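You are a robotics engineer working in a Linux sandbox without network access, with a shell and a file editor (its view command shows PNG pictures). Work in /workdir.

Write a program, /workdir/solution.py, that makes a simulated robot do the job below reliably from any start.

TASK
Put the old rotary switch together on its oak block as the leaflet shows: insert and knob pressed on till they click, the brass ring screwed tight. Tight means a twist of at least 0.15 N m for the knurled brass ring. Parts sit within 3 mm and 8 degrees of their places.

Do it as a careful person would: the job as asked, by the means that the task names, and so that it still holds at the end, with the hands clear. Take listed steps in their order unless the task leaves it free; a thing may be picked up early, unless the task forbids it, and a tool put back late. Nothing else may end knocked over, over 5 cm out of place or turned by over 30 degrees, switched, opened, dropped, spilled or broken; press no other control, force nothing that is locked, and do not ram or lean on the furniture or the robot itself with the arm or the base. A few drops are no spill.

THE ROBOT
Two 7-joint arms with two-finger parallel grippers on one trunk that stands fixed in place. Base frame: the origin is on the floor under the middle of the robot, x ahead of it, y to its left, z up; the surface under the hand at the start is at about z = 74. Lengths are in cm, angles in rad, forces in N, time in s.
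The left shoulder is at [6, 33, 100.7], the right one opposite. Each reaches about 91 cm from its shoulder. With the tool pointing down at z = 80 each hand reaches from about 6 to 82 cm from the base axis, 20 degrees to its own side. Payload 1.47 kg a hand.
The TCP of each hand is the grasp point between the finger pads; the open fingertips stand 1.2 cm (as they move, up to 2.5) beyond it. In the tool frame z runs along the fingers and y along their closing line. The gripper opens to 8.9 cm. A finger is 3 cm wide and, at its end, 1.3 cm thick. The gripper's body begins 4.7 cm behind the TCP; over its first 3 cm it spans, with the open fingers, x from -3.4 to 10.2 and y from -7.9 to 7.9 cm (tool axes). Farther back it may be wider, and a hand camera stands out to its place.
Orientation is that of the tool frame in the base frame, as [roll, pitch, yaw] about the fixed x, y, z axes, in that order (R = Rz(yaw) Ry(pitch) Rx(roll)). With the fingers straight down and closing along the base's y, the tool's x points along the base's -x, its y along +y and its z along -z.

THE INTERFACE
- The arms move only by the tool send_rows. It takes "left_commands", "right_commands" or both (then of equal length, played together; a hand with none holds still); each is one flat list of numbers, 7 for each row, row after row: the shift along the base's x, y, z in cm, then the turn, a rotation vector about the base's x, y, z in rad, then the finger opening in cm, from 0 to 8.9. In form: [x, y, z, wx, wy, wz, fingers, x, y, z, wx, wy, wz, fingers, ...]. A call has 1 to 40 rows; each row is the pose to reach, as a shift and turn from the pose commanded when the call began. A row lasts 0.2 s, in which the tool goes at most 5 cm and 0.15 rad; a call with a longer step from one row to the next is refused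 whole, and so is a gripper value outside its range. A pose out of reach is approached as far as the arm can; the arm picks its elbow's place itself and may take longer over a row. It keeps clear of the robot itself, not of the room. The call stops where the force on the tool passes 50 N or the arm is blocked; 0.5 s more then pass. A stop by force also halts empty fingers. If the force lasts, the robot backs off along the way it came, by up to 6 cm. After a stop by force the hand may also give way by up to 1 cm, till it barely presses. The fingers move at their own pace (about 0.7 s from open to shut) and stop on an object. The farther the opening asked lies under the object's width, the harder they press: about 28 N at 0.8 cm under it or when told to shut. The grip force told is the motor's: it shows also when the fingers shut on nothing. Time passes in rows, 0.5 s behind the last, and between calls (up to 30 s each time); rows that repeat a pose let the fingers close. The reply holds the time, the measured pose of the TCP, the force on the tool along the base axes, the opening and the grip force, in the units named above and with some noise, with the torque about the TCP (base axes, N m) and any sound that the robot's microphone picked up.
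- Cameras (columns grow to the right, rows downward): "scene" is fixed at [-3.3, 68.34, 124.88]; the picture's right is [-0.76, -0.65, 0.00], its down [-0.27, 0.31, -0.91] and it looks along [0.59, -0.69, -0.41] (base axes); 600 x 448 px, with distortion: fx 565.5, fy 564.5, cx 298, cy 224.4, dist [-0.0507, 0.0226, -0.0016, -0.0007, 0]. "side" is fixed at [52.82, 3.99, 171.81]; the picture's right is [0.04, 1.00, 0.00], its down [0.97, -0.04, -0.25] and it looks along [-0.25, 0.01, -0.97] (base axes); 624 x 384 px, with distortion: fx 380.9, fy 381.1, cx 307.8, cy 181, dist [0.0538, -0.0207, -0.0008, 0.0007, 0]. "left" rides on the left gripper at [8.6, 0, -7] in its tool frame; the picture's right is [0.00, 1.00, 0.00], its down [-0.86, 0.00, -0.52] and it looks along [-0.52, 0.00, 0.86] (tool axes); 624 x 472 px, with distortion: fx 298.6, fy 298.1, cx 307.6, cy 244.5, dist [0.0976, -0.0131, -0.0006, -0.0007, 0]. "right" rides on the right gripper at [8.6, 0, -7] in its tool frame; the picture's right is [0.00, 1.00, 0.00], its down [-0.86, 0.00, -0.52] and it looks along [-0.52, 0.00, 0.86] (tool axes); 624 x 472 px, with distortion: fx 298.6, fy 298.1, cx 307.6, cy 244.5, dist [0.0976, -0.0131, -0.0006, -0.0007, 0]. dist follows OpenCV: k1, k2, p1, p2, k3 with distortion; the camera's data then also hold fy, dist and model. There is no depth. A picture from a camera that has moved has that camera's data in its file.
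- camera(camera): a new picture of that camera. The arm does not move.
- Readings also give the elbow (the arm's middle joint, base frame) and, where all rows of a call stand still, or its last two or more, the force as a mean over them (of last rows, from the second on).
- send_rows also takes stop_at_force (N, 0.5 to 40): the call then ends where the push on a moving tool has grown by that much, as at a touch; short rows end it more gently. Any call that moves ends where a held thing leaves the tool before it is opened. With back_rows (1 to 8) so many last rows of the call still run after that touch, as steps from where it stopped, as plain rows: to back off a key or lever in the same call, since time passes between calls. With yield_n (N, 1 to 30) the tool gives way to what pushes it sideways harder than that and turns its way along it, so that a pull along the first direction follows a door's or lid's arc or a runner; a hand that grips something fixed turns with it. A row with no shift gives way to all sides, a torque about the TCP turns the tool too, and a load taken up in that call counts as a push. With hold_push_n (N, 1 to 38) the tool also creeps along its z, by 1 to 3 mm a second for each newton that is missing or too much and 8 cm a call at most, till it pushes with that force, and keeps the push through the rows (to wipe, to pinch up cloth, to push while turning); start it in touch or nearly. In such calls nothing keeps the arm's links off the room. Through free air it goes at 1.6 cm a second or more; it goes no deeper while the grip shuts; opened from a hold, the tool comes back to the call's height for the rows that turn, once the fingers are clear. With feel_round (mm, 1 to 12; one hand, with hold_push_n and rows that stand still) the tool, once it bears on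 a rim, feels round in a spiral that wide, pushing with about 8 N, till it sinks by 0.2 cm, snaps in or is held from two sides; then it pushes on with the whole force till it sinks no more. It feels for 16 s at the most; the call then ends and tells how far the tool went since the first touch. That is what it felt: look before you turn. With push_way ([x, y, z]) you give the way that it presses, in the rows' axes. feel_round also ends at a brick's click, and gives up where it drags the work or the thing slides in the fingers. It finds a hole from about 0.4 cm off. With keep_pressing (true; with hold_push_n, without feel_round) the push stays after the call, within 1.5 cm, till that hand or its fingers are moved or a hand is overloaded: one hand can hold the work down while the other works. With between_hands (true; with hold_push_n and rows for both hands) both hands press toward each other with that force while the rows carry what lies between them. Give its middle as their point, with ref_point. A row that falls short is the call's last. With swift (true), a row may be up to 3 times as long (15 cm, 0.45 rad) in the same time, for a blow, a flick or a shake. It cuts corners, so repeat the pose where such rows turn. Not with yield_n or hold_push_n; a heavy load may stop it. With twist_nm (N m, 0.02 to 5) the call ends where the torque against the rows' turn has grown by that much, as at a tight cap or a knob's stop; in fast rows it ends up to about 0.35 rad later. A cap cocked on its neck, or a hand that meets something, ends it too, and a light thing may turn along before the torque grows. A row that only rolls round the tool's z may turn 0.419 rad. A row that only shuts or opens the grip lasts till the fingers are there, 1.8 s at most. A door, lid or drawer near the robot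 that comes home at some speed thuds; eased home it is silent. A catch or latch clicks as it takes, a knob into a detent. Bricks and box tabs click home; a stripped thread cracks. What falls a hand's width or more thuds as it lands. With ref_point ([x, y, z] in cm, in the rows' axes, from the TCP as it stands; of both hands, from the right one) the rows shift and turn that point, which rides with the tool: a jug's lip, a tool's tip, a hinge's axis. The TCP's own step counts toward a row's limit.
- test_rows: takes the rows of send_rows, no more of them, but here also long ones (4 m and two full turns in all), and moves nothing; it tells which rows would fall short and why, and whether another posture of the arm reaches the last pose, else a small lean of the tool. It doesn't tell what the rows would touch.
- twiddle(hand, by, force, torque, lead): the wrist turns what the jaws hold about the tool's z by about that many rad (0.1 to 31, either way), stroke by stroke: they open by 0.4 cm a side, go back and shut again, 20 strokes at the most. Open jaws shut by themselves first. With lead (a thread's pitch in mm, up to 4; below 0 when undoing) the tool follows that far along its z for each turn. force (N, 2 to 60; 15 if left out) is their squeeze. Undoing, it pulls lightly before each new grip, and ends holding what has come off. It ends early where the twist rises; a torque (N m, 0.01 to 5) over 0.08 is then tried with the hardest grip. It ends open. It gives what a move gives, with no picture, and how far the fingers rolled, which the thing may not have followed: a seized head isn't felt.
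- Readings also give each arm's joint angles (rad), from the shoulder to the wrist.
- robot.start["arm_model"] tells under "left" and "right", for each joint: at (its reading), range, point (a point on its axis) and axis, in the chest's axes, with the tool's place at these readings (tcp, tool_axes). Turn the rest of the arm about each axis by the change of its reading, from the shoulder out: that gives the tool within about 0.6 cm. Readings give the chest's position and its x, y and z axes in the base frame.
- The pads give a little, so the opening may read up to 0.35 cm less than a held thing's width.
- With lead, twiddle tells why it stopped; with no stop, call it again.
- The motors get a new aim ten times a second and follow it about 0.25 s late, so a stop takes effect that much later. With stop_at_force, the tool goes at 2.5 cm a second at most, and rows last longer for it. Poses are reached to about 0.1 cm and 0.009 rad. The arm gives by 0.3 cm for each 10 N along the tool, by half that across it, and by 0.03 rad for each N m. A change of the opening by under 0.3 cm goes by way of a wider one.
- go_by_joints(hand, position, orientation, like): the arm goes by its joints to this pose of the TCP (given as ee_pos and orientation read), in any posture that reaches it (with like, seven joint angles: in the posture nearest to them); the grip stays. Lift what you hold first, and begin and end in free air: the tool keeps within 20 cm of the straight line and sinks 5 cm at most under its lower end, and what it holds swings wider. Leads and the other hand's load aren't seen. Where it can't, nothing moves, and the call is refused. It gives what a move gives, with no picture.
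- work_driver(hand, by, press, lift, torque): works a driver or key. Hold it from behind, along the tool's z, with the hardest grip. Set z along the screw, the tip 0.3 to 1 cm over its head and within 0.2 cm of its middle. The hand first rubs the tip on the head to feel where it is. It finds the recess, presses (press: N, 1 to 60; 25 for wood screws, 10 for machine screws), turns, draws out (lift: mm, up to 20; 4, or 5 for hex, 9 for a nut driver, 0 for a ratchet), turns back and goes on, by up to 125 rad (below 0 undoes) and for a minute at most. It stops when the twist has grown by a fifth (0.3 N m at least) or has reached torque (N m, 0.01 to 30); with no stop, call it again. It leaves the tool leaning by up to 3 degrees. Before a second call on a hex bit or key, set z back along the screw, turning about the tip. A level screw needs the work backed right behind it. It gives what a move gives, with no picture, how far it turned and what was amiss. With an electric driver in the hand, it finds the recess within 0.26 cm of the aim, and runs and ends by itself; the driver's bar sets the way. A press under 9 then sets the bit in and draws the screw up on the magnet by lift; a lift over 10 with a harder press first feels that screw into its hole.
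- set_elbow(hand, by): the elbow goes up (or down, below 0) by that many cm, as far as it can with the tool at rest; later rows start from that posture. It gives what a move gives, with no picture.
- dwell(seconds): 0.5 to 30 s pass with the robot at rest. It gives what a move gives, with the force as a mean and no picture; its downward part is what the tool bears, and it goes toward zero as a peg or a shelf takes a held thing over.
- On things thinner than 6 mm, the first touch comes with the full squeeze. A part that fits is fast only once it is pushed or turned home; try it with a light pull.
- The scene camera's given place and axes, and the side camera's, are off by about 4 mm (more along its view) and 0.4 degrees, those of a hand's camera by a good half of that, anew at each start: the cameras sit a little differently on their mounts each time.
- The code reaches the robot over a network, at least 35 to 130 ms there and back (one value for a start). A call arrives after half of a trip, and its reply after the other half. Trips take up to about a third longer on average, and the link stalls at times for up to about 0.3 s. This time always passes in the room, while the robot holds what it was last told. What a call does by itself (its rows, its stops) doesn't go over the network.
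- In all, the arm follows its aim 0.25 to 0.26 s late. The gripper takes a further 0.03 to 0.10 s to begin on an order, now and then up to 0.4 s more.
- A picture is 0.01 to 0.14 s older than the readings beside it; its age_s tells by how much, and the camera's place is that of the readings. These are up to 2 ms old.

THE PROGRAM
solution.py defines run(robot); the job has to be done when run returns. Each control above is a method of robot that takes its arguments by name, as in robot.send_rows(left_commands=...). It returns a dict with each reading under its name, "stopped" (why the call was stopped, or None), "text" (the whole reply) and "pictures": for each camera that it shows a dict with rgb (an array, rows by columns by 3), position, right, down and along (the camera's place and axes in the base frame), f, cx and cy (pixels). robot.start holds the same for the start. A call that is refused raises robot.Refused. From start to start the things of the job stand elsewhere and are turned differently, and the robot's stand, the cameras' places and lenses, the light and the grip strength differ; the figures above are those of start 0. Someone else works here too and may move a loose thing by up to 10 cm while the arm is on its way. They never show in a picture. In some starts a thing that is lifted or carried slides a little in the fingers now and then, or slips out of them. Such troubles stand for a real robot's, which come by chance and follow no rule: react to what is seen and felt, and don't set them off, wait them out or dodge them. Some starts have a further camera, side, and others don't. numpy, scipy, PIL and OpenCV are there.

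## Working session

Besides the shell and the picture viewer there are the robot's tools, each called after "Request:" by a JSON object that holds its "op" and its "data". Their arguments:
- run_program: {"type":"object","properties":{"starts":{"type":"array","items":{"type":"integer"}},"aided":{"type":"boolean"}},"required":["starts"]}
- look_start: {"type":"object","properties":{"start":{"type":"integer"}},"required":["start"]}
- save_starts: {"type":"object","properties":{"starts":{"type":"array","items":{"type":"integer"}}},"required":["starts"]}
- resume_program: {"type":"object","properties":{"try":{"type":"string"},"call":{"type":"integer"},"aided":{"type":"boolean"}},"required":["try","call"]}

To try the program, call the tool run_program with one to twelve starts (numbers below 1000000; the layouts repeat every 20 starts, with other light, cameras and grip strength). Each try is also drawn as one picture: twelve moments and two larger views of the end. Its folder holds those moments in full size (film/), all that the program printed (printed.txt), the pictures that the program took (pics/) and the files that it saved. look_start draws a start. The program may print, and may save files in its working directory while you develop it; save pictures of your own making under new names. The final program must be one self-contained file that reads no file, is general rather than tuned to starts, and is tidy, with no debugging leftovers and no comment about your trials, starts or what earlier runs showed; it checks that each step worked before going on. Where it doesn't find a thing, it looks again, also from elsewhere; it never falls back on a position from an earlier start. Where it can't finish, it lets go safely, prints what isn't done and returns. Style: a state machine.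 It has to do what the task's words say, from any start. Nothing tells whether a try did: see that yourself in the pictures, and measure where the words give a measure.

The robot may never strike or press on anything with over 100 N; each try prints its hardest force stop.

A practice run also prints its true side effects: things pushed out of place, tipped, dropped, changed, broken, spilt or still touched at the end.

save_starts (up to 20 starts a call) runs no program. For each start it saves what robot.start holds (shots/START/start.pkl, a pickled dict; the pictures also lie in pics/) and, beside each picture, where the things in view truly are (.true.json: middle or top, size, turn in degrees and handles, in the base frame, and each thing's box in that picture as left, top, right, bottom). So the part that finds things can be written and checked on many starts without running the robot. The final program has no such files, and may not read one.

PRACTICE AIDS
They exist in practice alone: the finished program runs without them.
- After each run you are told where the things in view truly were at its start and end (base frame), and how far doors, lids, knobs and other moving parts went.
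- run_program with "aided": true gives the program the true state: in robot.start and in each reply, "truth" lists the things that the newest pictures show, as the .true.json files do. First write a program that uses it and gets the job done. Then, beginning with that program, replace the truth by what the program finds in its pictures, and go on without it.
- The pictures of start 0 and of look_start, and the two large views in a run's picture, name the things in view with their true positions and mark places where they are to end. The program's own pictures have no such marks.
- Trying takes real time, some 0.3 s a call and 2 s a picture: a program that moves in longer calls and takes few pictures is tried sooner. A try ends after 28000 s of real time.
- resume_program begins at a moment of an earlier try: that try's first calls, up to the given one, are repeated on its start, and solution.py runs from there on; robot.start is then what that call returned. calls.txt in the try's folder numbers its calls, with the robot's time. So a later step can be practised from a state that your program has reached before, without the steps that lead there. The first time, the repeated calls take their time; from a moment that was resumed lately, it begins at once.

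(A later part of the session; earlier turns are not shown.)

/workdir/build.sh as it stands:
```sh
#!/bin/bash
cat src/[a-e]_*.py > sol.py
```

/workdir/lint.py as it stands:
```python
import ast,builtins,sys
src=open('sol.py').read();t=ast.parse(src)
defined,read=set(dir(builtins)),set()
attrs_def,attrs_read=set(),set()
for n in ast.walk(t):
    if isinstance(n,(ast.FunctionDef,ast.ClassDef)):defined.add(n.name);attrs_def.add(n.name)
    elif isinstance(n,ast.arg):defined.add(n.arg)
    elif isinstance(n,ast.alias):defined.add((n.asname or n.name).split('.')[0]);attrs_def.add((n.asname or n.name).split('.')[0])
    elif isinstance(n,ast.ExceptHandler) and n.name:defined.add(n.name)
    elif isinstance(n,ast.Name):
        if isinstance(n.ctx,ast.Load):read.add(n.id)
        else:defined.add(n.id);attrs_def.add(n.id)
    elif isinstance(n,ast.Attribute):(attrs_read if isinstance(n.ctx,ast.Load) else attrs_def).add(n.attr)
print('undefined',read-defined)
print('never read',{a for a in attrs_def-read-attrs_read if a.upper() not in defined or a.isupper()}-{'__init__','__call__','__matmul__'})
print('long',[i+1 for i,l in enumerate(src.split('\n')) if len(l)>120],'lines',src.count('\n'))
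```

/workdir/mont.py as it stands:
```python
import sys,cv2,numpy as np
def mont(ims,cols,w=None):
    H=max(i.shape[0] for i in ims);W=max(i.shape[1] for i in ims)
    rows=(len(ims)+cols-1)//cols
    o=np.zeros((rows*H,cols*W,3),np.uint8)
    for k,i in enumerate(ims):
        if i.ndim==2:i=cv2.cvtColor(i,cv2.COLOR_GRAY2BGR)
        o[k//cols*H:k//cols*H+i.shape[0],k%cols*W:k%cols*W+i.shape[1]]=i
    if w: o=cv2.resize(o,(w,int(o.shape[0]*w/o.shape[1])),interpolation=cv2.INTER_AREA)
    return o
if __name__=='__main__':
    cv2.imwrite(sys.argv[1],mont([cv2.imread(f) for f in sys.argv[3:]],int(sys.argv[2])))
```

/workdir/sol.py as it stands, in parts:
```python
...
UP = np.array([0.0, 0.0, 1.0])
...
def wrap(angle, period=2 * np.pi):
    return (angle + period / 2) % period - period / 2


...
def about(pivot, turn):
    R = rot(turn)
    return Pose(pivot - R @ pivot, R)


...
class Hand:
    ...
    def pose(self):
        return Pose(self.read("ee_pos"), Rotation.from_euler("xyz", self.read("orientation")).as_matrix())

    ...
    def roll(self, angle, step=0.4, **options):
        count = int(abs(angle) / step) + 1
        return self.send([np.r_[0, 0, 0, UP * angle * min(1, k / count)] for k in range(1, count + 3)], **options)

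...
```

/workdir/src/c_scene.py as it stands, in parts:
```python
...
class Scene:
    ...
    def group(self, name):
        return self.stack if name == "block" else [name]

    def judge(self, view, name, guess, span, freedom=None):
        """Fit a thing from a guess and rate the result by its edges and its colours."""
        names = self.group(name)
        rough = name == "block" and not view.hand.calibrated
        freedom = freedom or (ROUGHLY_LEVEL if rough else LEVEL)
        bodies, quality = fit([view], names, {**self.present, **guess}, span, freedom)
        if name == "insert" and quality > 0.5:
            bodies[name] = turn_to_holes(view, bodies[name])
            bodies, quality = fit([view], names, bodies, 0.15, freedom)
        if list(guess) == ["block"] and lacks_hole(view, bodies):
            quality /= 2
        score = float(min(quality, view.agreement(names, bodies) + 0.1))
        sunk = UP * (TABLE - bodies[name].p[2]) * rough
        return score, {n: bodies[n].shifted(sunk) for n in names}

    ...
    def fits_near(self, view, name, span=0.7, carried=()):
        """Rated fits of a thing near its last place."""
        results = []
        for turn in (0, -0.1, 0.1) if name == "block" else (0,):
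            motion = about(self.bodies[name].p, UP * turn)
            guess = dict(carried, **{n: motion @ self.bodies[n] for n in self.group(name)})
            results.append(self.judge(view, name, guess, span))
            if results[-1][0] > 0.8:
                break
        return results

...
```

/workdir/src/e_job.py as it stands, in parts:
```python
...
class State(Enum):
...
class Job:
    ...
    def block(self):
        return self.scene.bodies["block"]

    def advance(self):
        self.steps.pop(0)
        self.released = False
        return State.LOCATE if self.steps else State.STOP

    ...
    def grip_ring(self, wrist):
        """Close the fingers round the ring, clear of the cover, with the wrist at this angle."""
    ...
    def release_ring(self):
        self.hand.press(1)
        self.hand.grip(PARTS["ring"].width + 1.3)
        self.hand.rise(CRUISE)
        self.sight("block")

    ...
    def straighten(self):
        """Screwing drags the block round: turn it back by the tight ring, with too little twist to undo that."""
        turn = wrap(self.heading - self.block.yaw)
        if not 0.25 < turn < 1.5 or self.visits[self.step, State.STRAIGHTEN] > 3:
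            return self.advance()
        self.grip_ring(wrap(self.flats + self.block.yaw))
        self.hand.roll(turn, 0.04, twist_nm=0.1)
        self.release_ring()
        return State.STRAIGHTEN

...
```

```bash
cd /workdir && sed -n 318,385p runs/062_start502/log.txt | cut -c1-260
```

```text
  [319] l press<release_ring [48.69, 0.24, 81.45] y99 F[0.1, -0.2, 1.6] Tz0.04 o2.51 g28 E[20, 23, 125] j-0.7 block=[48.71, 0.25, 74.0]/38/0 insert=[48.7, 0.3, 76.0]/39/0 ring=[48.7, 0.3, 78.7]/28/0 
  [320] l grip<release_ring [48.69, 0.24, 81.34] y99 F[-0.2, -0.8, -0.3] Tz0.01 o3.83 g0 E[20, 24, 125] j-0.7 block=[48.71, 0.25, 74.0]/38/0 insert=[48.7, 0.3, 76.0]/39/0 ring=[48.7, 0.3, 78.7]/27/0 
  [322] l move<rise [48.71, 0.25, 85.99] y99 F[-0.3, -0.2, -0.8] Tz0.01 o3.83 g0 E[18, 25, 127] j-0.7 block=[48.71, 0.25, 74.0]/38/0 insert=[48.7, 0.3, 76.0]/39/0 ring=[48.7, 0.3, 78.7]/27/0 
  LOOK v041 sight<release_ring
  SEE search block True [0.84, 0.73] <[48.68, 0.3, 74.0] 37.4>  err=[-0.04, 0.05, 0.0]/-1
== STRAIGHTEN screw clicks 1 turns 6.25
  [323] l swing<travel [48.7, 0.35, 85.99] y110 F[0.4, -0.1, -0.5] Tz-0.01 o3.83 g0 E[18, 24, 127] j-0.6 block=[48.71, 0.25, 74.0]/38/0 insert=[48.7, 0.3, 76.0]/39/0 ring=[48.7, 0.3, 78.7]/27/0 
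  LOOK v042 sight<grip_ring
  SEE search block True [0.87] <[48.69, 0.29, 74.0] 37.3>  err=[-0.03, 0.04, 0.0]/-1
  [326] l move<grip_ring [48.7, 0.28, 81.65] y110 F[0.7, 0.7, -0.3] Tz0.02 o3.83 g0 E[19, 23, 125] j-0.6 block=[48.71, 0.25, 74.0]/38/0 insert=[48.7, 0.3, 76.0]/39/0 ring=[48.7, 0.3, 78.7]/27/0 
  LOOK v043 grip_ring<straighten
  SEE follow block True [0.84] <[48.71, 0.31, 74.0] 37.3>  err=[0.0, 0.05, 0.0]/-1
  [328] l move<grip_ring [48.7, 0.28, 81.66] y110 F[-1.3, -0.6, 0.0] Tz-0.01 o3.83 g0 E[19, 23, 125] j-0.6 block=[48.71, 0.25, 74.0]/38/0 insert=[48.7, 0.3, 76.0]/39/0 ring=[48.7, 0.3, 78.7]/27/0 
  [330] l grip<grip_ring [48.7, 0.28, 81.66] y110 F[1.6, 0.2, 0.9] Tz0.0 o2.59 g28 E[19, 23, 125] j-0.6 block=[48.71, 0.25, 74.0]/38/0 insert=[48.7, 0.3, 76.0]/39/0 ring=[48.7, 0.3, 78.7]/27/0 
  [331] l roll<straighten [48.7, 0.26, 81.66] y114 F[0.2, -0.4, -0.1] Tz0.1 o2.59 g28 E[19, 23, 125] j-0.5 block=[48.76, 0.27, 74.0]/43/0 insert=[48.7, 0.2, 76.0]/44/0 ring=[48.7, 0.2, 78.7]/32/0 | stopped in row 3 (left hand): the torque grew by the amount as
  [333] l press<release_ring [48.7, 0.26, 81.66] y114 F[0.1, -0.1, 1.5] Tz0.09 o2.59 g28 E[19, 23, 125] j-0.5 block=[48.76, 0.27, 74.0]/43/0 insert=[48.7, 0.2, 76.0]/43/0 ring=[48.7, 0.2, 78.7]/32/0 
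  [334] l grip<release_ring [48.69, 0.26, 81.65] y114 F[-0.2, 0.5, -0.6] Tz-0.01 o3.83 g0 E[19, 23, 125] j-0.5 block=[48.76, 0.27, 74.0]/43/0 insert=[48.7, 0.2, 76.0]/43/0 ring=[48.7, 0.2, 78.7]/32/0 
  [335] l move<rise [48.7, 0.44, 86.07] y114 F[-0.1, 0.2, 0.1] Tz0.03 o3.83 g0 E[18, 24, 127] j-0.5 block=[48.76, 0.27, 74.0]/43/0 insert=[48.7, 0.2, 76.0]/43/0 ring=[48.7, 0.2, 78.7]/32/0 
  LOOK v044 sight<release_ring
  SEE search block True [0.88] <[48.66, 0.25, 74.0] 42.0>  err=[-0.09, -0.02, 0.0]/-1
== STRAIGHTEN screw clicks 1 turns 6.25
  [336] l swing<travel [48.64, 0.23, 85.93] y114 F[-0.3, -0.7, -0.6] Tz0.0 o3.83 g0 E[18, 24, 126] j-0.5 block=[48.76, 0.27, 74.0]/43/0 insert=[48.7, 0.2, 76.0]/43/0 ring=[48.7, 0.2, 78.7]/32/0 
  LOOK v045 sight<grip_ring
  SEE search block True [0.88] <[48.67, 0.27, 74.0] 42.1>  err=[-0.09, 0.0, 0.0]/-1
  [339] l move<grip_ring [48.65, 0.22, 81.55] y114 F[0.2, 1.3, -0.5] Tz0.0 o3.83 g0 E[19, 23, 125] j-0.5 block=[48.76, 0.27, 74.0]/43/0 insert=[48.7, 0.2, 76.0]/43/0 ring=[48.7, 0.2, 78.7]/32/0 
  LOOK v046 grip_ring<straighten
  SEE follow block True [0.87] <[48.7, 0.29, 74.0] 42.0>  err=[-0.05, 0.02, 0.0]/-1
  [341] l move<grip_ring [48.71, 0.33, 81.66] y114 F[0.3, 0.6, 0.2] Tz-0.01 o3.83 g0 E[19, 23, 126] j-0.5 block=[48.76, 0.27, 74.0]/43/0 insert=[48.7, 0.2, 76.0]/43/0 ring=[48.7, 0.2, 78.7]/32/0 
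  [342] l grip<grip_ring [48.69, 0.32, 81.66] y114 F[-1.2, -0.1, 0.2] Tz-0.01 o2.56 g28 E[19, 23, 125] j-0.5 block=[48.76, 0.27, 74.0]/43/0 insert=[48.7, 0.3, 76.0]/44/0 ring=[48.7, 0.3, 78.7]/32/0 
  [347] l roll<straighten [48.73, 0.37, 81.66] y140 F[1.6, 0.1, 0.1] Tz-0.06 o2.56 g28 E[19, 23, 126] j-0.1 block=[48.79, 0.31, 74.0]/68/0 insert=[48.8, 0.3, 76.0]/69/0 ring=[48.8, 0.3, 78.7]/57/0 
  [349] l press<release_ring [48.73, 0.37, 81.66] y140 F[0.5, 0.3, 2.0] Tz-0.05 o2.56 g28 E[19, 23, 126] j-0.1 block=[48.79, 0.31, 74.0]/68/0 insert=[48.8, 0.3, 76.0]/69/0 ring=[48.8, 0.3, 78.7]/57/0 
  [350] l grip<release_ring [48.69, 0.37, 81.57] y140 F[-0.2, 0.8, 0.4] Tz0.03 o3.85 g0 E[19, 23, 126] j-0.1 block=[48.79, 0.31, 74.0]/68/0 insert=[48.8, 0.3, 76.0]/69/0 ring=[48.8, 0.3, 78.7]/57/0 
  [352] l move<rise [48.66, 0.36, 86.06] y140 F[0.1, -0.2, -0.3] Tz-0.01 o3.85 g0 E[18, 24, 127] j-0.1 block=[48.79, 0.31, 74.0]/68/0 insert=[48.8, 0.3, 76.0]/69/0 ring=[48.8, 0.3, 78.7]/57/0 
  LOOK v047 sight<release_ring
  SEE search block True [0.58, 0.56, 0.5] <[48.74, 0.34, 74.0] 51.6>  err=[-0.05, 0.02, 0.0]/-16
== STRAIGHTEN screw clicks 1 turns 6.25
  [360] l swing<travel [48.71, 0.31, 85.95] y124 F[0.7, 0.2, -0.7] Tz0.01 o3.85 g0 E[18, 24, 126] j-0.3 block=[48.79, 0.31, 74.0]/68/0 insert=[48.8, 0.3, 76.0]/69/0 ring=[48.8, 0.3, 78.7]/57/0 
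  LOOK v048 sight<grip_ring
  SEE search block True [0.78, 0.74, 0.63] <[48.74, 0.35, 74.0] 69.9>  err=[-0.05, 0.04, 0.0]/2
  [371] l move<grip_ring [48.74, 0.36, 81.76] y124 F[-0.8, 0.6, 0.5] Tz0.03 o3.85 g0 E[19, 23, 125] j-0.3 block=[48.79, 0.31, 74.0]/68/0 insert=[48.8, 0.3, 76.0]/69/0 ring=[48.8, 0.3, 78.7]/57/0 
  LOOK v049 grip_ring<straighten
  SEE follow block True [0.92, 0.7] <[48.74, 0.36, 74.0] 67.1>  err=[-0.05, 0.04, 0.0]/-1
  [373] l move<grip_ring [48.77, 0.37, 81.65] y124 F[0.4, 0.5, -0.2] Tz0.0 o3.85 g0 E[19, 23, 125] j-0.3 block=[48.79, 0.31, 74.0]/68/0 insert=[48.8, 0.3, 76.0]/69/0 ring=[48.8, 0.3, 78.7]/57/0 
  [374] l grip<grip_ring [48.76, 0.36, 81.65] y124 F[0.2, -0.3, 0.4] Tz-0.01 o2.55 g28 E[19, 23, 125] j-0.3 block=[48.79, 0.31, 74.0]/68/0 insert=[48.8, 0.3, 76.0]/69/0 ring=[48.8, 0.3, 78.7]/57/0 
  [378] l roll<straighten [48.8, 0.38, 81.65] y139 F[-0.7, -1.4, -0.9] Tz-0.05 o2.5 g28 E[19, 22, 125] j-0.1 block=[48.81, 0.29, 74.0]/78/0 insert=[48.8, 0.3, 76.0]/79/0 ring=[48.8, 0.3, 78.7]/67/0 
  [380] l press<release_ring [48.8, 0.38, 81.65] y139 F[-0.8, -0.8, 0.4] Tz-0.05 o2.5 g28 E[19, 22, 125] j-0.1 block=[48.91, 0.29, 74.0]/78/0 insert=[48.8, 0.3, 76.0]/79/0 ring=[48.8, 0.3, 78.7]/67/0 
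  [381] l grip<release_ring [48.8, 0.38, 81.65] y139 F[0.5, -0.2, -0.1] Tz0.02 o3.84 g0 E[19, 22, 125] j-0.1 block=[48.91, 0.29, 74.0]/78/0 insert=[48.8, 0.3, 76.0]/79/0 ring=[48.8, 0.3, 78.7]/67/0 
  [382] l move<rise [48.7, 0.44, 85.87] y139 F[1.0, 0.5, -0.7] Tz0.01 o3.84 g0 E[17, 24, 126] j-0.1 block=[48.91, 0.29, 74.0]/78/0 insert=[48.8, 0.3, 76.0]/79/0 ring=[48.8, 0.3, 78.7]/67/0 
  LOOK v050 sight<release_ring
  SEE search block True [0.89, 0.62, 0.6] <[48.81, 0.34, 74.0] 77.1>  err=[-0.1, 0.04, 0.0]/-1
== STRAIGHTEN screw clicks 1 turns 6.25
== LOCATE knob clicks 1 turns 6.25
== GRASP knob clicks 1 turns 6.25
  [386] l grip<grasp [48.69, 0.45, 85.86] y139 F[0.0, 0.8, 0.5] Tz0.0 o2.96 g0 E[17, 24, 126] j-0.1 block=[48.91, 0.29, 74.0]/78/0 knob=[37.7, 2.4, 74.0]/-109/0 
  [388] l swing<travel [43.25, 1.45, 86.95] y-164 F[0.2, 1.1, 0.1] Tz0.06 o2.96 g0 E[14, 26, 129] j1.0 block=[48.91, 0.29, 74.0]/78/0 knob=[37.7, 2.4, 74.0]/-109/0 
  [390] l swing<travel [37.75, 2.49, 88.02] y-107 F[-0.7, -0.3, 0.3] Tz0.01 o2.96 g0 E[10, 29, 130] j2.0 block=[48.91, 0.29, 74.0]/78/0 knob=[37.7, 2.4, 74.0]/-109/0 
  LOOK v051 sight<grasp
  SEE search knob True [0.99] <[37.71, 2.43, 74.0] 70.9>  err=[0.01, 0.03, -0.0]/-0
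  [392] l move<grasp [37.76, 2.45, 83.03] y-109 F[-0.1, 0.3, 0.5] Tz-0.03 o2.96 g0 E[12, 27, 129] j2.0 block=[48.91, 0.29, 74.0]/78/0 knob=[37.7, 2.4, 74.0]/-109/0 
  LOOK v052 sight<grasp
  SEE search knob True [0.98] <[37.73, 2.4, 74.0] 71.1>  err=[0.03, 0.0, -0.0]/0
  [396] l move<grasp [37.72, 2.39, 77.52] y-109 F[-0.4, 0.5, -0.1] Tz-0.03 o2.96 g0 E[15, 25, 128] j2.0 block=[48.91, 0.29, 74.0]/78/0 knob=[37.7, 2.4, 74.0]/-109/0 inhand=[0.0, -0.01, 3.52] 
  LOOK v053 grasp<<module>
  SEE follow knob True [0.95] <[37.74, 2.41, 74.0] 70.9>  err=[0.04, 0.01, 0.0]/-0
  [397] l grip<grasp [37.72, 2.38, 77.53] y-109 F[-0.1, 0.3, -0.6] Tz0.02 o1.0 g28 E[15, 25, 128] j2.0 block=[48.91, 0.29, 74.0]/78/0 knob=[37.7, 2.4, 74.0]/-109/0 inhand=[0.01, -0.01, 3.53] 
  [399] l move<rise [37.76, 2.48, 78.99] y-109 F[-0.5, 1.0, -0.7] Tz0.02 o1.0 g28 E[14, 25, 128] j2.0 block=[48.91, 0.29, 74.0]/78/0 knob=[37.8, 2.5, 75.5]/-109/0 inhand=[0.03, 0.04, 3.49] 
  [400] l move<rise [37.66, 2.39, 86.11] y-109 F[0.7, 0.0, -0.2] Tz0.01 o1.0 g28 E[11, 28, 130] j2.0 block=[48.91, 0.29, 74.0]/78/0 knob=[37.7, 2.5, 82.6]/-109/0 inhand=[0.12, 0.01, 3.51] 
== LOCATE knob clicks 1 turns 6.25
```

```bash
cd /workdir && python - <<'EOF'
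def sub(f,a,b):
    s=open(f).read();assert s.count(a)==1,(f,a);open(f,'w').write(s.replace(a,b))
sub('src/c_scene.py','''        for turn in (0, -0.1, 0.1) if name == "block" else (0,):
            motion = about(self.bodies[name].p, UP * turn)
            guess = dict(carried, **{n: motion @ self.bodies[n] for n in self.group(name)})
            results.append(self.judge(view, name, guess, span))
''','''        for turn in (0, -0.1, 0.1, -0.25, 0.25) if name == "block" else (0,):
            results.append(self.judge(view, name, dict(carried, **self.turned(name, turn)), span))
''')
sub('src/c_scene.py','''    def judge(self, view, name, guess, span, freedom=None):
''','''    def turned(self, name, angle):
        """The poses of a thing and what is on it, if it were turned about its axis."""
        motion = about(self.bodies[name].p, UP * angle)
        return {n: motion @ self.bodies[n] for n in self.group(name)}

    def judge(self, view, name, guess, span, freedom=None):
''')
sub('src/e_job.py','''        turn = wrap(self.heading - self.block.yaw)
        if not 0.25 < turn < 1.5 or self.visits[self.step, State.STRAIGHTEN] > 3:
            return self.advance()
        self.grip_ring(wrap(self.flats + self.block.yaw))
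        self.hand.roll(turn, 0.04, twist_nm=0.1)
        self.release_ring()
''','''        if not 0.25 < wrap(self.heading - self.block.yaw) < 1.5 or self.visits[self.step, State.STRAIGHTEN] > 4:
            return self.advance()
        self.grip_ring(wrap(self.flats + self.block.yaw))
        before = self.hand.pose.yaw
        self.hand.roll(wrap(self.heading - self.block.yaw), 0.04, twist_nm=0.1)
        self.scene.bodies.update(self.scene.turned("block", wrap(self.hand.pose.yaw - before)))
        self.release_ring()
''')
EOF
./mk.sh; python lint.py; for s in 510 511; do echo "### $s"; grep -n -E '^== (SEAT|CHECK|TIGHTEN|PROVE|INSPECT)|heard' runs/062_start$s/log.txt | cut -c1-330; done
```

```text
undefined set()
never read {'CHECK'}
long [] lines 1551
### 510
170:== SEAT insert clicks 0 turns 0.00
171:  [163] l move<lower [39.32, -4.99, 78.7] y-73 F[-0.5, -0.1, -0.8] Tz0.01 o4.58 g28 E[16, 21, 126] j2.7 block=[39.31, -4.96, 74.0]/163/0 insert=[39.3, -4.9, 76.0]/-17/0 inhand=[0.09, 0.01, 2.7] | heard: snap stopped in row 13 (left hand): the force on the tool changed by as much as was asked
173:== INSPECT insert clicks 1 turns 0.00
216:== SEAT cover clicks 1 turns 0.00
219:== INSPECT cover clicks 1 turns 0.00
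261:== SEAT ring clicks 1 turns 0.00
264:== INSPECT ring clicks 1 turns 0.00
281:  [252] l roll<screw [39.26, -5.02, 81.58] y11 F[0.8, -1.8, 2.2] Tz-0.03 o2.6 g28 E[20, 26, 126] j-1.9 block=[39.19, -5.03, 74.0]/162/0 insert=[39.2, -5.1, 76.0]/-20/0 ring=[39.2, -5.1, 79.2]/158/0 | heard: pop
321:  [307] l roll<screw [39.17, -5.31, 81.52] y10 F[0.9, 0.9, 2.3] Tz-0.01 o2.55 g28 E[21, 26, 125] j-1.8 block=[39.17, -5.3, 74.0]/161/0 insert=[39.2, -5.3, 76.0]/-21/0 ring=[39.2, -5.3, 78.9]/33/0 | heard: snap
349:== TIGHTEN screw clicks 1 turns 5.75
382:== PROVE screw clicks 1 turns 6.25
514:== SEAT knob clicks 1 turns 6.25
517:  [526] l move<seat [38.84, -5.87, 83.25] y-28 F[-0.6, 0.7, 5.7] Tz0.02 o1.0 g27 E[15, 22, 127] j-2.8 block=[38.86, -5.88, 74.0]/151/0 knob=[38.8, -5.9, 79.7]/-28/0 inhand=[0.02, -0.05, 3.55] | heard: snap
519:== INSPECT knob clicks 2 turns 6.25
525:== CHECK check clicks 2 turns 6.25
546:!! sounds {'heard': 4, 'snap': 3, 'pop': 1} real 865 sim 566.0 pics 75
### 511
99:== SEAT insert clicks 0 turns 0.00
100:  [98] r move<lower [42.14, -34.39, 79.04] y-72 F[0.2, 0.0, -2.6] Tz-0.04 o4.56 g28 E[11, -33, 130] j-1.9 block=[42.16, -34.41, 74.0]/-130/0 insert=[42.2, -34.4, 76.1]/-130/0 inhand=[-0.03, 0.04, 2.94] | heard: snap stopped in row 13 (right hand): the force on the tool changed by as much as was asked
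102:== INSPECT insert clicks 1 turns 0.00
145:== SEAT cover clicks 1 turns 0.00
148:== INSPECT cover clicks 1 turns 0.00
194:== SEAT ring clicks 1 turns 0.00
197:== INSPECT ring clicks 1 turns 0.00
280:== TIGHTEN screw clicks 1 turns 5.75
314:== PROVE screw clicks 1 turns 6.25
372:== SEAT knob clicks 1 turns 6.25
373:  [371] r move<lower [42.06, -35.2, 83.63] y43 F[0.1, -0.3, 0.9] Tz-0.04 o1.0 g28 E[7, -32, 130] j2.3 block=[42.1, -35.22, 74.0]/-138/0 knob=[42.1, -35.2, 79.7]/43/0 inhand=[-0.04, -0.01, 3.93] | heard: snap, pop stopped in row 14 (right hand): the force on the tool changed by as much as was asked
375:== INSPECT knob clicks 1 turns 6.25
381:== CHECK check clicks 1 turns 6.25
389:  [396] r move<press_on [42.09, -35.21, 81.04] y43 F[-0.1, -0.4, 0.5] Tz0.02 o3.59 g0 E[9, -33, 130] j2.3 block=[42.1, -35.22, 74.0]/-138/0 | heard: snap stopped in row 26 (right hand): the force on the tool changed by as much as was asked
398:!! sounds {'heard': 3, 'snap': 3, 'pop': 1} real 658 sim 406.5 pics 51
```

```bash
cd /workdir && ./build.sh && cp sol.py solution.py && python lint.py; find runs -name 'v*.pkl' -delete; find runs -type d -name pics -not -path '*060_start510*' -prune -exec rm -rf {} +
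```

```text
undefined set()
never read {'CHECK'}
long [] lines 1551
```

Request:
{"op": "run_program", "data": {"starts": [512,513,514,515,516,517,518,519,520,521,522,523], "aided": false}}

```text
start 512: the program ran to its end; ended at 426 s after 275 calls; force stops 0; side effects: none; picture: runs/063_start512/film.png
truly, at the start (base frame, cm): oak switch block middle [41.3, -16.4, 75.5], turned 61.0 degrees; round switch cover middle [48.2, -33.2, 75.3], turned 60.0 degrees; porcelain switch insert middle [55.4, -13.4, 76.4], turned 7.0 degrees; knurled brass ring middle [58.0, -4.2, 74.4], turned -102.0 degrees; cream wing knob middle [52.2, -5.6, 75.2], turned 131.0 degrees
truly, at the end (base frame, cm): oak switch block middle [41.7, -16.2, 75.5], turned 55.0 degrees; round switch cover middle [39.2, -19.7, 77.4], turned -153.0 degrees; porcelain switch insert middle [39.2, -19.7, 78.5], turned -127.0 degrees; knurled brass ring middle [39.2, -19.7, 79.2], turned 143.0 degrees; cream wing knob middle [39.2, -19.7, 81.0], turned -125.0 degrees
ring: stopped (right hand): the held thing left the tool; the commanded pose is now the measured one
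The switch is put together.

start 513: the program ran to its end; ended at 377 s after 244 calls; force stops 0; side effects: none; picture: runs/063_start513/film.png
truly, at the start (base frame, cm): oak switch block middle [42.9, 10.8, 75.5], turned 121.0 degrees; round switch cover middle [34.2, -13.9, 75.3], turned -86.0 degrees; porcelain switch insert middle [56.1, 10.8, 76.4], turned -43.0 degrees; knurled brass ring middle [30.4, 11.0, 74.4], turned -23.0 degrees; cream wing knob middle [53.0, -13.3, 75.2], turned -33.0 degrees; switch leaflet middle [75.9, 9.2, 87.3], turned -76.0 degrees
truly, at the end (base frame, cm): oak switch block middle [43.0, 11.0, 75.5], turned 109.0 degrees; round switch cover middle [44.4, 7.0, 77.4], turned -159.0 degrees; porcelain switch insert middle [44.5, 7.0, 78.5], turned -72.0 degrees; knurled brass ring middle [44.5, 7.0, 79.2], turned -58.0 degrees; cream wing knob middle [44.5, 7.0, 81.0], turned 109.0 degrees; two-hole fuse cover middle [40.0, 56.0, 75.8], turned -8.0 degrees
The switch is put together.

start 514: the program ran to its end; ended at 368 s after 228 calls; force stops 0; side effects: none; picture: runs/063_start514/film.png
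truly, at the start (base frame, cm): oak switch block middle [34.7, -40.1, 75.5], turned 1.0 degrees; round switch cover middle [27.9, -28.7, 75.3], turned 146.0 degrees; porcelain switch insert middle [32.1, 10.1, 76.4], turned 77.0 degrees; knurled brass ring middle [37.3, -10.5, 74.4], turned 154.0 degrees; cream wing knob middle [40.1, -19.1, 75.2], turned 10.0 degrees; switch leaflet middle [63.5, -16.6, 87.3], turned -75.0 degrees
truly, at the end (base frame, cm): oak switch block middle [34.7, -39.9, 75.5], turned -5.0 degrees; round switch cover middle [30.4, -39.6, 77.4], turned 29.0 degrees; porcelain switch insert middle [30.5, -39.6, 78.5], turned -5.0 degrees; knurled brass ring middle [30.5, -39.6, 79.2], turned 74.0 degrees; cream wing knob middle [30.5, -39.6, 81.0], turned -5.0 degrees; two-hole fuse cover middle [35.0, 41.0, 75.8], turned -8.0 degrees; slate fuse board middle [39.0, 62.0, 77.1], turned -92.0 degrees
The switch is put together.

start 515: the program ran to its end; ended at 417 s after 270 calls; force stops 0; side effects: none; picture: runs/063_start515/film.png
truly, at the start (base frame, cm): oak switch block middle [43.5, 20.3, 75.5], turned -145.0 degrees; round switch cover middle [50.5, 0.1, 75.3], turned -108.0 degrees; porcelain switch insert middle [28.7, -0.9, 76.4], turned 119.0 degrees; knurled brass ring middle [26.1, 15.3, 74.4], turned -115.0 degrees; cream wing knob middle [35.4, -12.1, 75.2], turned -101.0 degrees; switch leaflet middle [70.0, 2.9, 87.3], turned -90.0 degrees; two-hole fuse cover middle [35.0, 56.0, 75.8], turned -8.0 degrees
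truly, at the end (base frame, cm): oak switch block middle [43.0, 20.4, 75.5], turned -156.0 degrees; round switch cover middle [46.9, 22.2, 77.4], turned 178.0 degrees; porcelain switch insert middle [46.9, 22.1, 78.5], turned 24.0 degrees; knurled brass ring middle [46.9, 22.1, 79.2], turned -127.0 degrees; cream wing knob middle [46.9, 22.1, 81.0], turned 25.0 degrees; two-hole fuse cover middle [35.0, 56.0, 75.8], turned -8.0 degrees
The switch is put together.

start 516: the program ran to its end; ended at 404 s after 237 calls; force stops 0; side effects: none; picture: runs/063_start516/film.png
truly, at the start (base frame, cm): oak switch block middle [33.1, 1.2, 75.5], turned -99.0 degrees; round switch cover middle [38.1, -18.9, 75.3], turned -172.0 degrees; porcelain switch insert middle [47.3, 8.0, 76.4], turned 35.0 degrees; knurled brass ring middle [32.2, 13.0, 74.4], turned 149.0 degrees; cream wing knob middle [42.1, -11.0, 75.2], turned 124.0 degrees; switch leaflet middle [69.9, -1.0, 87.3], turned -83.0 degrees; two-hole fuse cover middle [35.0, 46.0, 75.8], turned -8.0 degrees; porcelain fuse cap middle [49.0, 49.0, 75.6], turned 90.0 degrees
truly, at the end (base frame, cm): oak switch block middle [32.8, 1.3, 75.5], turned -108.0 degrees; round switch cover middle [34.2, 5.4, 77.4], turned 119.0 degrees; porcelain switch insert middle [34.2, 5.4, 78.5], turned 71.0 degrees; knurled brass ring middle [34.2, 5.4, 79.2], turned 1.0 degrees; cream wing knob middle [34.2, 5.4, 81.0], turned -106.0 degrees; two-hole fuse cover middle [35.0, 46.0, 75.8], turned -8.0 degrees; porcelain fuse cap middle [49.0, 49.0, 75.6], turned 90.0 degrees; slate fuse board middle [39.0, 67.0, 77.1], turned -92.0 degrees
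The switch is put together.

start 517: the program ran to its end; ended at 436 s after 279 calls; force stops 0; side effects: none; picture: runs/063_start517/film.png
truly, at the start (base frame, cm): oak switch block middle [54.5, -13.3, 75.5], turned -26.0 degrees; round switch cover middle [39.6, -32.5, 75.3], turned -102.0 degrees; porcelain switch insert middle [53.0, 3.7, 76.4], turned -1.0 degrees; knurled brass ring middle [39.1, 6.5, 74.4], turned 97.0 degrees; cream wing knob middle [39.1, -8.2, 75.2], turned 145.0 degrees
truly, at the end (base frame, cm): oak switch block middle [55.9, -13.9, 75.5], turned -26.0 degrees; round switch cover middle [52.1, -12.1, 77.4], turned 10.0 degrees; porcelain switch insert middle [52.1, -12.0, 78.5], turned -28.0 degrees; knurled brass ring middle [52.1, -12.0, 79.2], turned -159.0 degrees; cream wing knob middle [52.1, -12.0, 81.0], turned 155.0 degrees; two-hole fuse cover middle [45.0, 46.0, 75.8], turned -8.0 degrees
cover: the fingers did not close on the cover
The switch is put together.

start 518: the program ran to its end; ended at 410 s after 250 calls; force stops 0; side effects: none; picture: runs/063_start518/film.png
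truly, at the start (base frame, cm): oak switch block middle [43.5, -15.7, 75.5], turned 73.0 degrees; round switch cover middle [31.7, -15.2, 75.3], turned 77.0 degrees; porcelain switch insert middle [37.5, 23.5, 76.4], turned 135.0 degrees; knurled brass ring middle [35.0, 7.9, 74.4], turned 155.0 degrees; cream wing knob middle [47.5, 8.3, 75.2], turned 3.0 degrees; switch leaflet middle [69.5, -2.7, 87.3], turned -94.0 degrees
truly, at the end (base frame, cm): oak switch block middle [43.9, -16.3, 75.5], turned 63.0 degrees; round switch cover middle [41.9, -20.2, 77.4], turned -30.0 degrees; porcelain switch insert middle [41.9, -20.2, 78.5], turned 63.0 degrees; knurled brass ring middle [41.9, -20.2, 79.2], turned -147.0 degrees; cream wing knob middle [41.9, -20.2, 81.0], turned -117.0 degrees; two-hole fuse cover middle [35.0, 56.0, 75.8], turned -8.0 degrees; porcelain fuse cap middle [49.0, 59.0, 75.6], turned 90.0 degrees
The switch is put together.

start 519: the program ran to its end; ended at 452 s after 285 calls; force stops 0; side effects: none; picture: runs/063_start519/film.png
truly, at the start (base frame, cm): oak switch block middle [43.6, -5.2, 75.5], turned -84.0 degrees; round switch cover middle [53.0, -3.5, 75.3], turned 0.0 degrees; porcelain switch insert middle [42.1, 11.8, 76.4], turned -132.0 degrees; knurled brass ring middle [56.2, -13.0, 74.4], turned 71.0 degrees; cream wing knob middle [32.3, -14.5, 75.2], turned 156.0 degrees; switch leaflet middle [73.2, -10.6, 87.3], turned -90.0 degrees; two-hole fuse cover middle [40.0, 46.0, 75.8], turned -8.0 degrees
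truly, at the end (base frame, cm): oak switch block middle [43.0, -5.6, 75.5], turned -96.0 degrees; round switch cover middle [43.5, -1.3, 77.4], turned -106.0 degrees; porcelain switch insert middle [43.4, -1.3, 78.5], turned 84.0 degrees; knurled brass ring middle [43.4, -1.3, 79.2], turned 13.0 degrees; cream wing knob middle [43.4, -1.3, 81.0], turned -96.0 degrees; two-hole fuse cover middle [40.0, 46.0, 75.8], turned -8.0 degrees; porcelain fuse cap middle [54.0, 49.0, 75.6], turned 90.0 degrees; slate fuse board middle [44.0, 67.0, 77.1], turned -92.0 degrees
cover: the fingers did not close on the cover
The switch is put together.

start 520: the program ran to its end; ended at 486 s after 311 calls; force stops 0; side effects: none; picture: runs/063_start520/film.png
truly, at the start (base frame, cm): oak switch block middle [35.3, 6.5, 75.5], turned -89.0 degrees; round switch cover middle [47.0, -7.0, 75.3], turned -103.0 degrees; porcelain switch insert middle [27.0, 9.2, 76.4], turned 18.0 degrees; knurled brass ring middle [42.3, 6.8, 74.4], turned -22.0 degrees; cream wing knob middle [46.7, -18.6, 75.2], turned 126.0 degrees; switch leaflet middle [70.2, 11.7, 87.3], turned -81.0 degrees
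truly, at the end (base frame, cm): oak switch block middle [34.9, 6.6, 75.5], turned -96.0 degrees; round switch cover middle [35.3, 10.9, 77.4], turned -177.0 degrees; porcelain switch insert middle [35.3, 10.8, 78.5], turned -98.0 degrees; knurled brass ring middle [35.3, 10.8, 79.2], turned 66.0 degrees; cream wing knob middle [35.3, 10.8, 81.0], turned -97.0 degrees; two-hole fuse cover middle [35.0, 56.0, 75.8], turned -8.0 degrees
insert: stopped in row 5 (right hand): the held thing left the tool; the commanded pose is now the measured one
The switch is put together.

start 521: the program ran to its end; ended at 447 s after 289 calls; force stops 0; side effects: none; picture: runs/063_start521/film.png
truly, at the start (base frame, cm): oak switch block middle [42.5, -4.0, 75.5], turned -29.0 degrees; round switch cover middle [41.9, -17.8, 75.3], turned -92.0 degrees; porcelain switch insert middle [38.7, 8.3, 76.4], turned -94.0 degrees; knurled brass ring middle [30.0, 0.0, 74.4], turned 71.0 degrees; cream wing knob middle [30.9, -14.9, 75.2], turned 178.0 degrees; switch leaflet middle [68.9, 8.2, 87.3], turned -94.0 degrees
truly, at the end (base frame, cm): oak switch block middle [42.5, -4.4, 75.5], turned -35.0 degrees; round switch cover middle [39.0, -1.9, 77.4], turned -150.0 degrees; porcelain switch insert middle [39.0, -1.9, 78.5], turned -34.0 degrees; knurled brass ring middle [39.0, -1.9, 79.2], turned -135.0 degrees; cream wing knob middle [39.0, -1.9, 81.0], turned 145.0 degrees; two-hole fuse cover middle [35.0, 56.0, 75.8], turned -8.0 degrees; porcelain fuse cap middle [49.0, 59.0, 75.6], turned 90.0 degrees
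ring: stopped in row 5 (right hand): the held thing left the tool; the commanded pose is now the measured one
The switch is put together.

start 522: the program ran to its end; ended at 417 s after 274 calls; force stops 0; side effects: none; picture: runs/063_start522/film.png
truly, at the start (base frame, cm): oak switch block middle [51.5, 5.6, 75.5], turned 68.0 degrees; round switch cover middle [45.4, -19.7, 75.3], turned 96.0 degrees; porcelain switch insert middle [39.6, -7.5, 76.4], turned 20.0 degrees; knurled brass ring middle [50.5, 21.0, 74.4], turned -42.0 degrees; cream wing knob middle [37.7, 2.4, 75.2], turned -109.0 degrees; two-hole fuse cover middle [45.0, 46.0, 75.8], turned -8.0 degrees
truly, at the end (base frame, cm): oak switch block middle [52.2, 4.3, 75.5], turned 57.0 degrees; round switch cover middle [49.9, 0.7, 77.4], turned 151.0 degrees; porcelain switch insert middle [49.9, 0.7, 78.5], turned 57.0 degrees; knurled brass ring middle [49.9, 0.7, 79.2], turned 35.0 degrees; cream wing knob middle [49.9, 0.7, 81.0], turned -123.0 degrees; two-hole fuse cover middle [45.0, 46.0, 75.8], turned -8.0 degrees
The switch is put together.

start 523: the program ran to its end; ended at 400 s after 255 calls; force stops 0; side effects: none; picture: runs/063_start523/film.png
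truly, at the start (base frame, cm): oak switch block middle [51.4, -7.1, 75.5], turned -14.0 degrees; round switch cover middle [56.9, 6.7, 75.3], turned 157.0 degrees; porcelain switch insert middle [58.6, 24.4, 76.4], turned 143.0 degrees; knurled brass ring middle [31.3, 29.7, 74.4], turned -167.0 degrees; cream wing knob middle [37.6, -15.4, 75.2], turned -56.0 degrees; switch leaflet middle [75.4, 7.6, 87.3], turned -88.0 degrees
truly, at the end (base frame, cm): oak switch block middle [51.2, -8.0, 75.5], turned -22.0 degrees; round switch cover middle [47.2, -6.4, 77.4], turned -171.0 degrees; porcelain switch insert middle [47.2, -6.4, 78.5], turned -22.0 degrees; knurled brass ring middle [47.2, -6.4, 79.2], turned 94.0 degrees; cream wing knob middle [47.2, -6.4, 81.0], turned 158.0 degrees; two-hole fuse cover middle [40.0, 56.0, 75.8], turned -8.0 degrees; porcelain fuse cap middle [54.0, 59.0, 75.6], turned 90.0 degrees
The switch is put together.
```

```bash
cd /workdir && for s in 517 519; do ls runs/063_start$s/pics | grep png | tr '\n' ' '; echo; sed -n 55,110p runs/063_start$s/calls.txt | awk '{printf "%s:%s:%s ", $1,$2,$4}'; echo; done; python - <<'EOF'
import glob,cv2
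from mont import mont
for s in (517,519):
    f=[x for x in sorted(glob.glob(f'runs/063_start{s}/pics/*.png')) if '/000' not in x]
    ims=[]
    for x in f[10:26]:
        i=cv2.imread(x);cv2.putText(i,x.split('/')[-1],(5,25),0,.9,(0,255,255),2);ims.append(i)
    cv2.imwrite(f'tmp/m{s}.png',mont(ims,4,1600))
EOF
```

```text
000_left.png 000_right.png 000_scene.png 000_side.png 007_left.png 012_right.png 019_right.png 022_right.png 025_right.png 027_right.png 030_right.png 035_right.png 037_right.png 041_right.png 050_right.png 052_right.png 061_right.png 067_right.png 070_right.png 072_right.png 080_right.png 086_right.png 088_right.png 093_right.png 097_right.png 099_right.png 103_right.png 105_right.png 109_right.png 118_right.png 120_right.png 127_right.png 133_right.png 135_right.png 137_right.png 146_right.png 149_right.png 154_right.png 159_right.png 161_right.png 168_right.png 176_right.png 183_right.png 189_right.png 197_right.png 205_right.png 212_right.png 218_right.png 225_right.png 254_right.png 256_right.png 258_right.png 270_right.png 272_right.png 274_right.png 281_right.png 286_right.png 288_right.png 290_right.png 297_right.png 299_right.png 306_right.png 309_right.png 
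55:89.1:send_rows 56:89.1:camera 57:93.0:send_rows 58:93.1:camera 59:94.4:send_rows 60:95.5:send_rows 61:97.3:send_rows 62:98.8:go_by_joints 63:100.0:go_by_joints 64:100.1:camera 65:101.6:send_rows 66:104.7:go_by_joints 67:107.3:go_by_joints 68:109.9:go_by_joints 69:109.9:camera 70:111.8:go_by_joints 71:111.9:camera 72:115.1:go_by_joints 73:117.1:go_by_joints 74:118.2:send_rows 75:118.3:camera 76:119.8:send_rows 77:122.0:go_by_joints 78:122.1:camera 79:124.7:go_by_joints 80:124.7:camera 81:129.6:send_rows 82:131.7:go_by_joints 83:131.7:camera 84:133.3:send_rows 85:133.3:camera 86:137.1:send_rows 87:138.2:send_rows 88:138.3:camera 89:139.6:send_rows 90:141.3:send_rows 91:142.9:send_rows 92:145.5:go_by_joints 93:147.8:go_by_joints 94:150.0:go_by_joints 95:151.2:send_rows 96:151.2:camera 97:153.0:send_rows 98:153.1:camera 99:154.6:send_rows 100:162.6:send_rows 101:163.7:send_rows 102:165.3:send_rows 103:165.4:camera 104:167.5:send_rows 105:169.9:go_by_joints 106:172.1:go_by_joints 107:174.3:go_by_joints 108:174.3:camera 109:175.9:send_rows 110:176.0:camera 
000_left.png 000_right.png 000_scene.png 000_side.png 007_left.png 013_right.png 021_right.png 023_right.png 027_right.png 029_right.png 031_right.png 036_right.png 039_right.png 041_right.png 052_right.png 054_right.png 060_right.png 066_right.png 068_right.png 071_right.png 079_right.png 086_right.png 088_right.png 093_right.png 096_right.png 099_right.png 102_right.png 105_right.png 107_right.png 115_right.png 117_right.png 123_right.png 127_right.png 129_right.png 132_right.png 139_right.png 142_right.png 147_right.png 151_right.png 153_right.png 160_right.png 167_right.png 173_right.png 180_right.png 187_right.png 194_right.png 200_right.png 207_right.png 213_right.png 248_right.png 250_right.png 252_right.png 266_right.png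 268_right.png 270_right.png 283_right.png 287_right.png 289_right.png 292_right.png 300_right.png 302_right.png 309_right.png 313_right.png 
55:97.3:send_rows 56:97.3:camera 57:98.8:send_rows 58:100.0:send_rows 59:101.8:send_rows 60:104.2:go_by_joints 61:106.3:go_by_joints 62:108.5:go_by_joints 63:108.6:camera 64:110.2:send_rows 65:113.0:go_by_joints 66:115.6:go_by_joints 67:118.1:go_by_joints 68:118.2:camera 69:120.1:go_by_joints 70:120.1:camera 71:123.1:go_by_joints 72:125.2:go_by_joints 73:126.4:send_rows 74:126.5:camera 75:128.0:send_rows 76:130.4:go_by_joints 77:130.4:camera 78:133.1:go_by_joints 79:133.2:camera 80:137.9:send_rows 81:140.0:go_by_joints 82:140.1:camera 83:141.6:send_rows 84:141.7:camera 85:145.4:send_rows 86:145.5:camera 87:146.8:send_rows 88:148.6:send_rows 89:150.1:send_rows 90:151.5:go_by_joints 91:152.6:go_by_joints 92:153.8:send_rows 93:153.8:camera 94:155.6:send_rows 95:155.8:camera 96:157.4:send_rows 97:165.5:send_rows 98:166.6:send_rows 99:168.2:send_rows 100:168.2:camera 101:170.2:send_rows 102:171.3:go_by_joints 103:172.3:go_by_joints 104:172.3:camera 105:173.8:send_rows 106:173.9:camera 107:177.6:send_rows 108:177.7:camera 109:179.0:send_rows 110:180.8:send_rows 
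```

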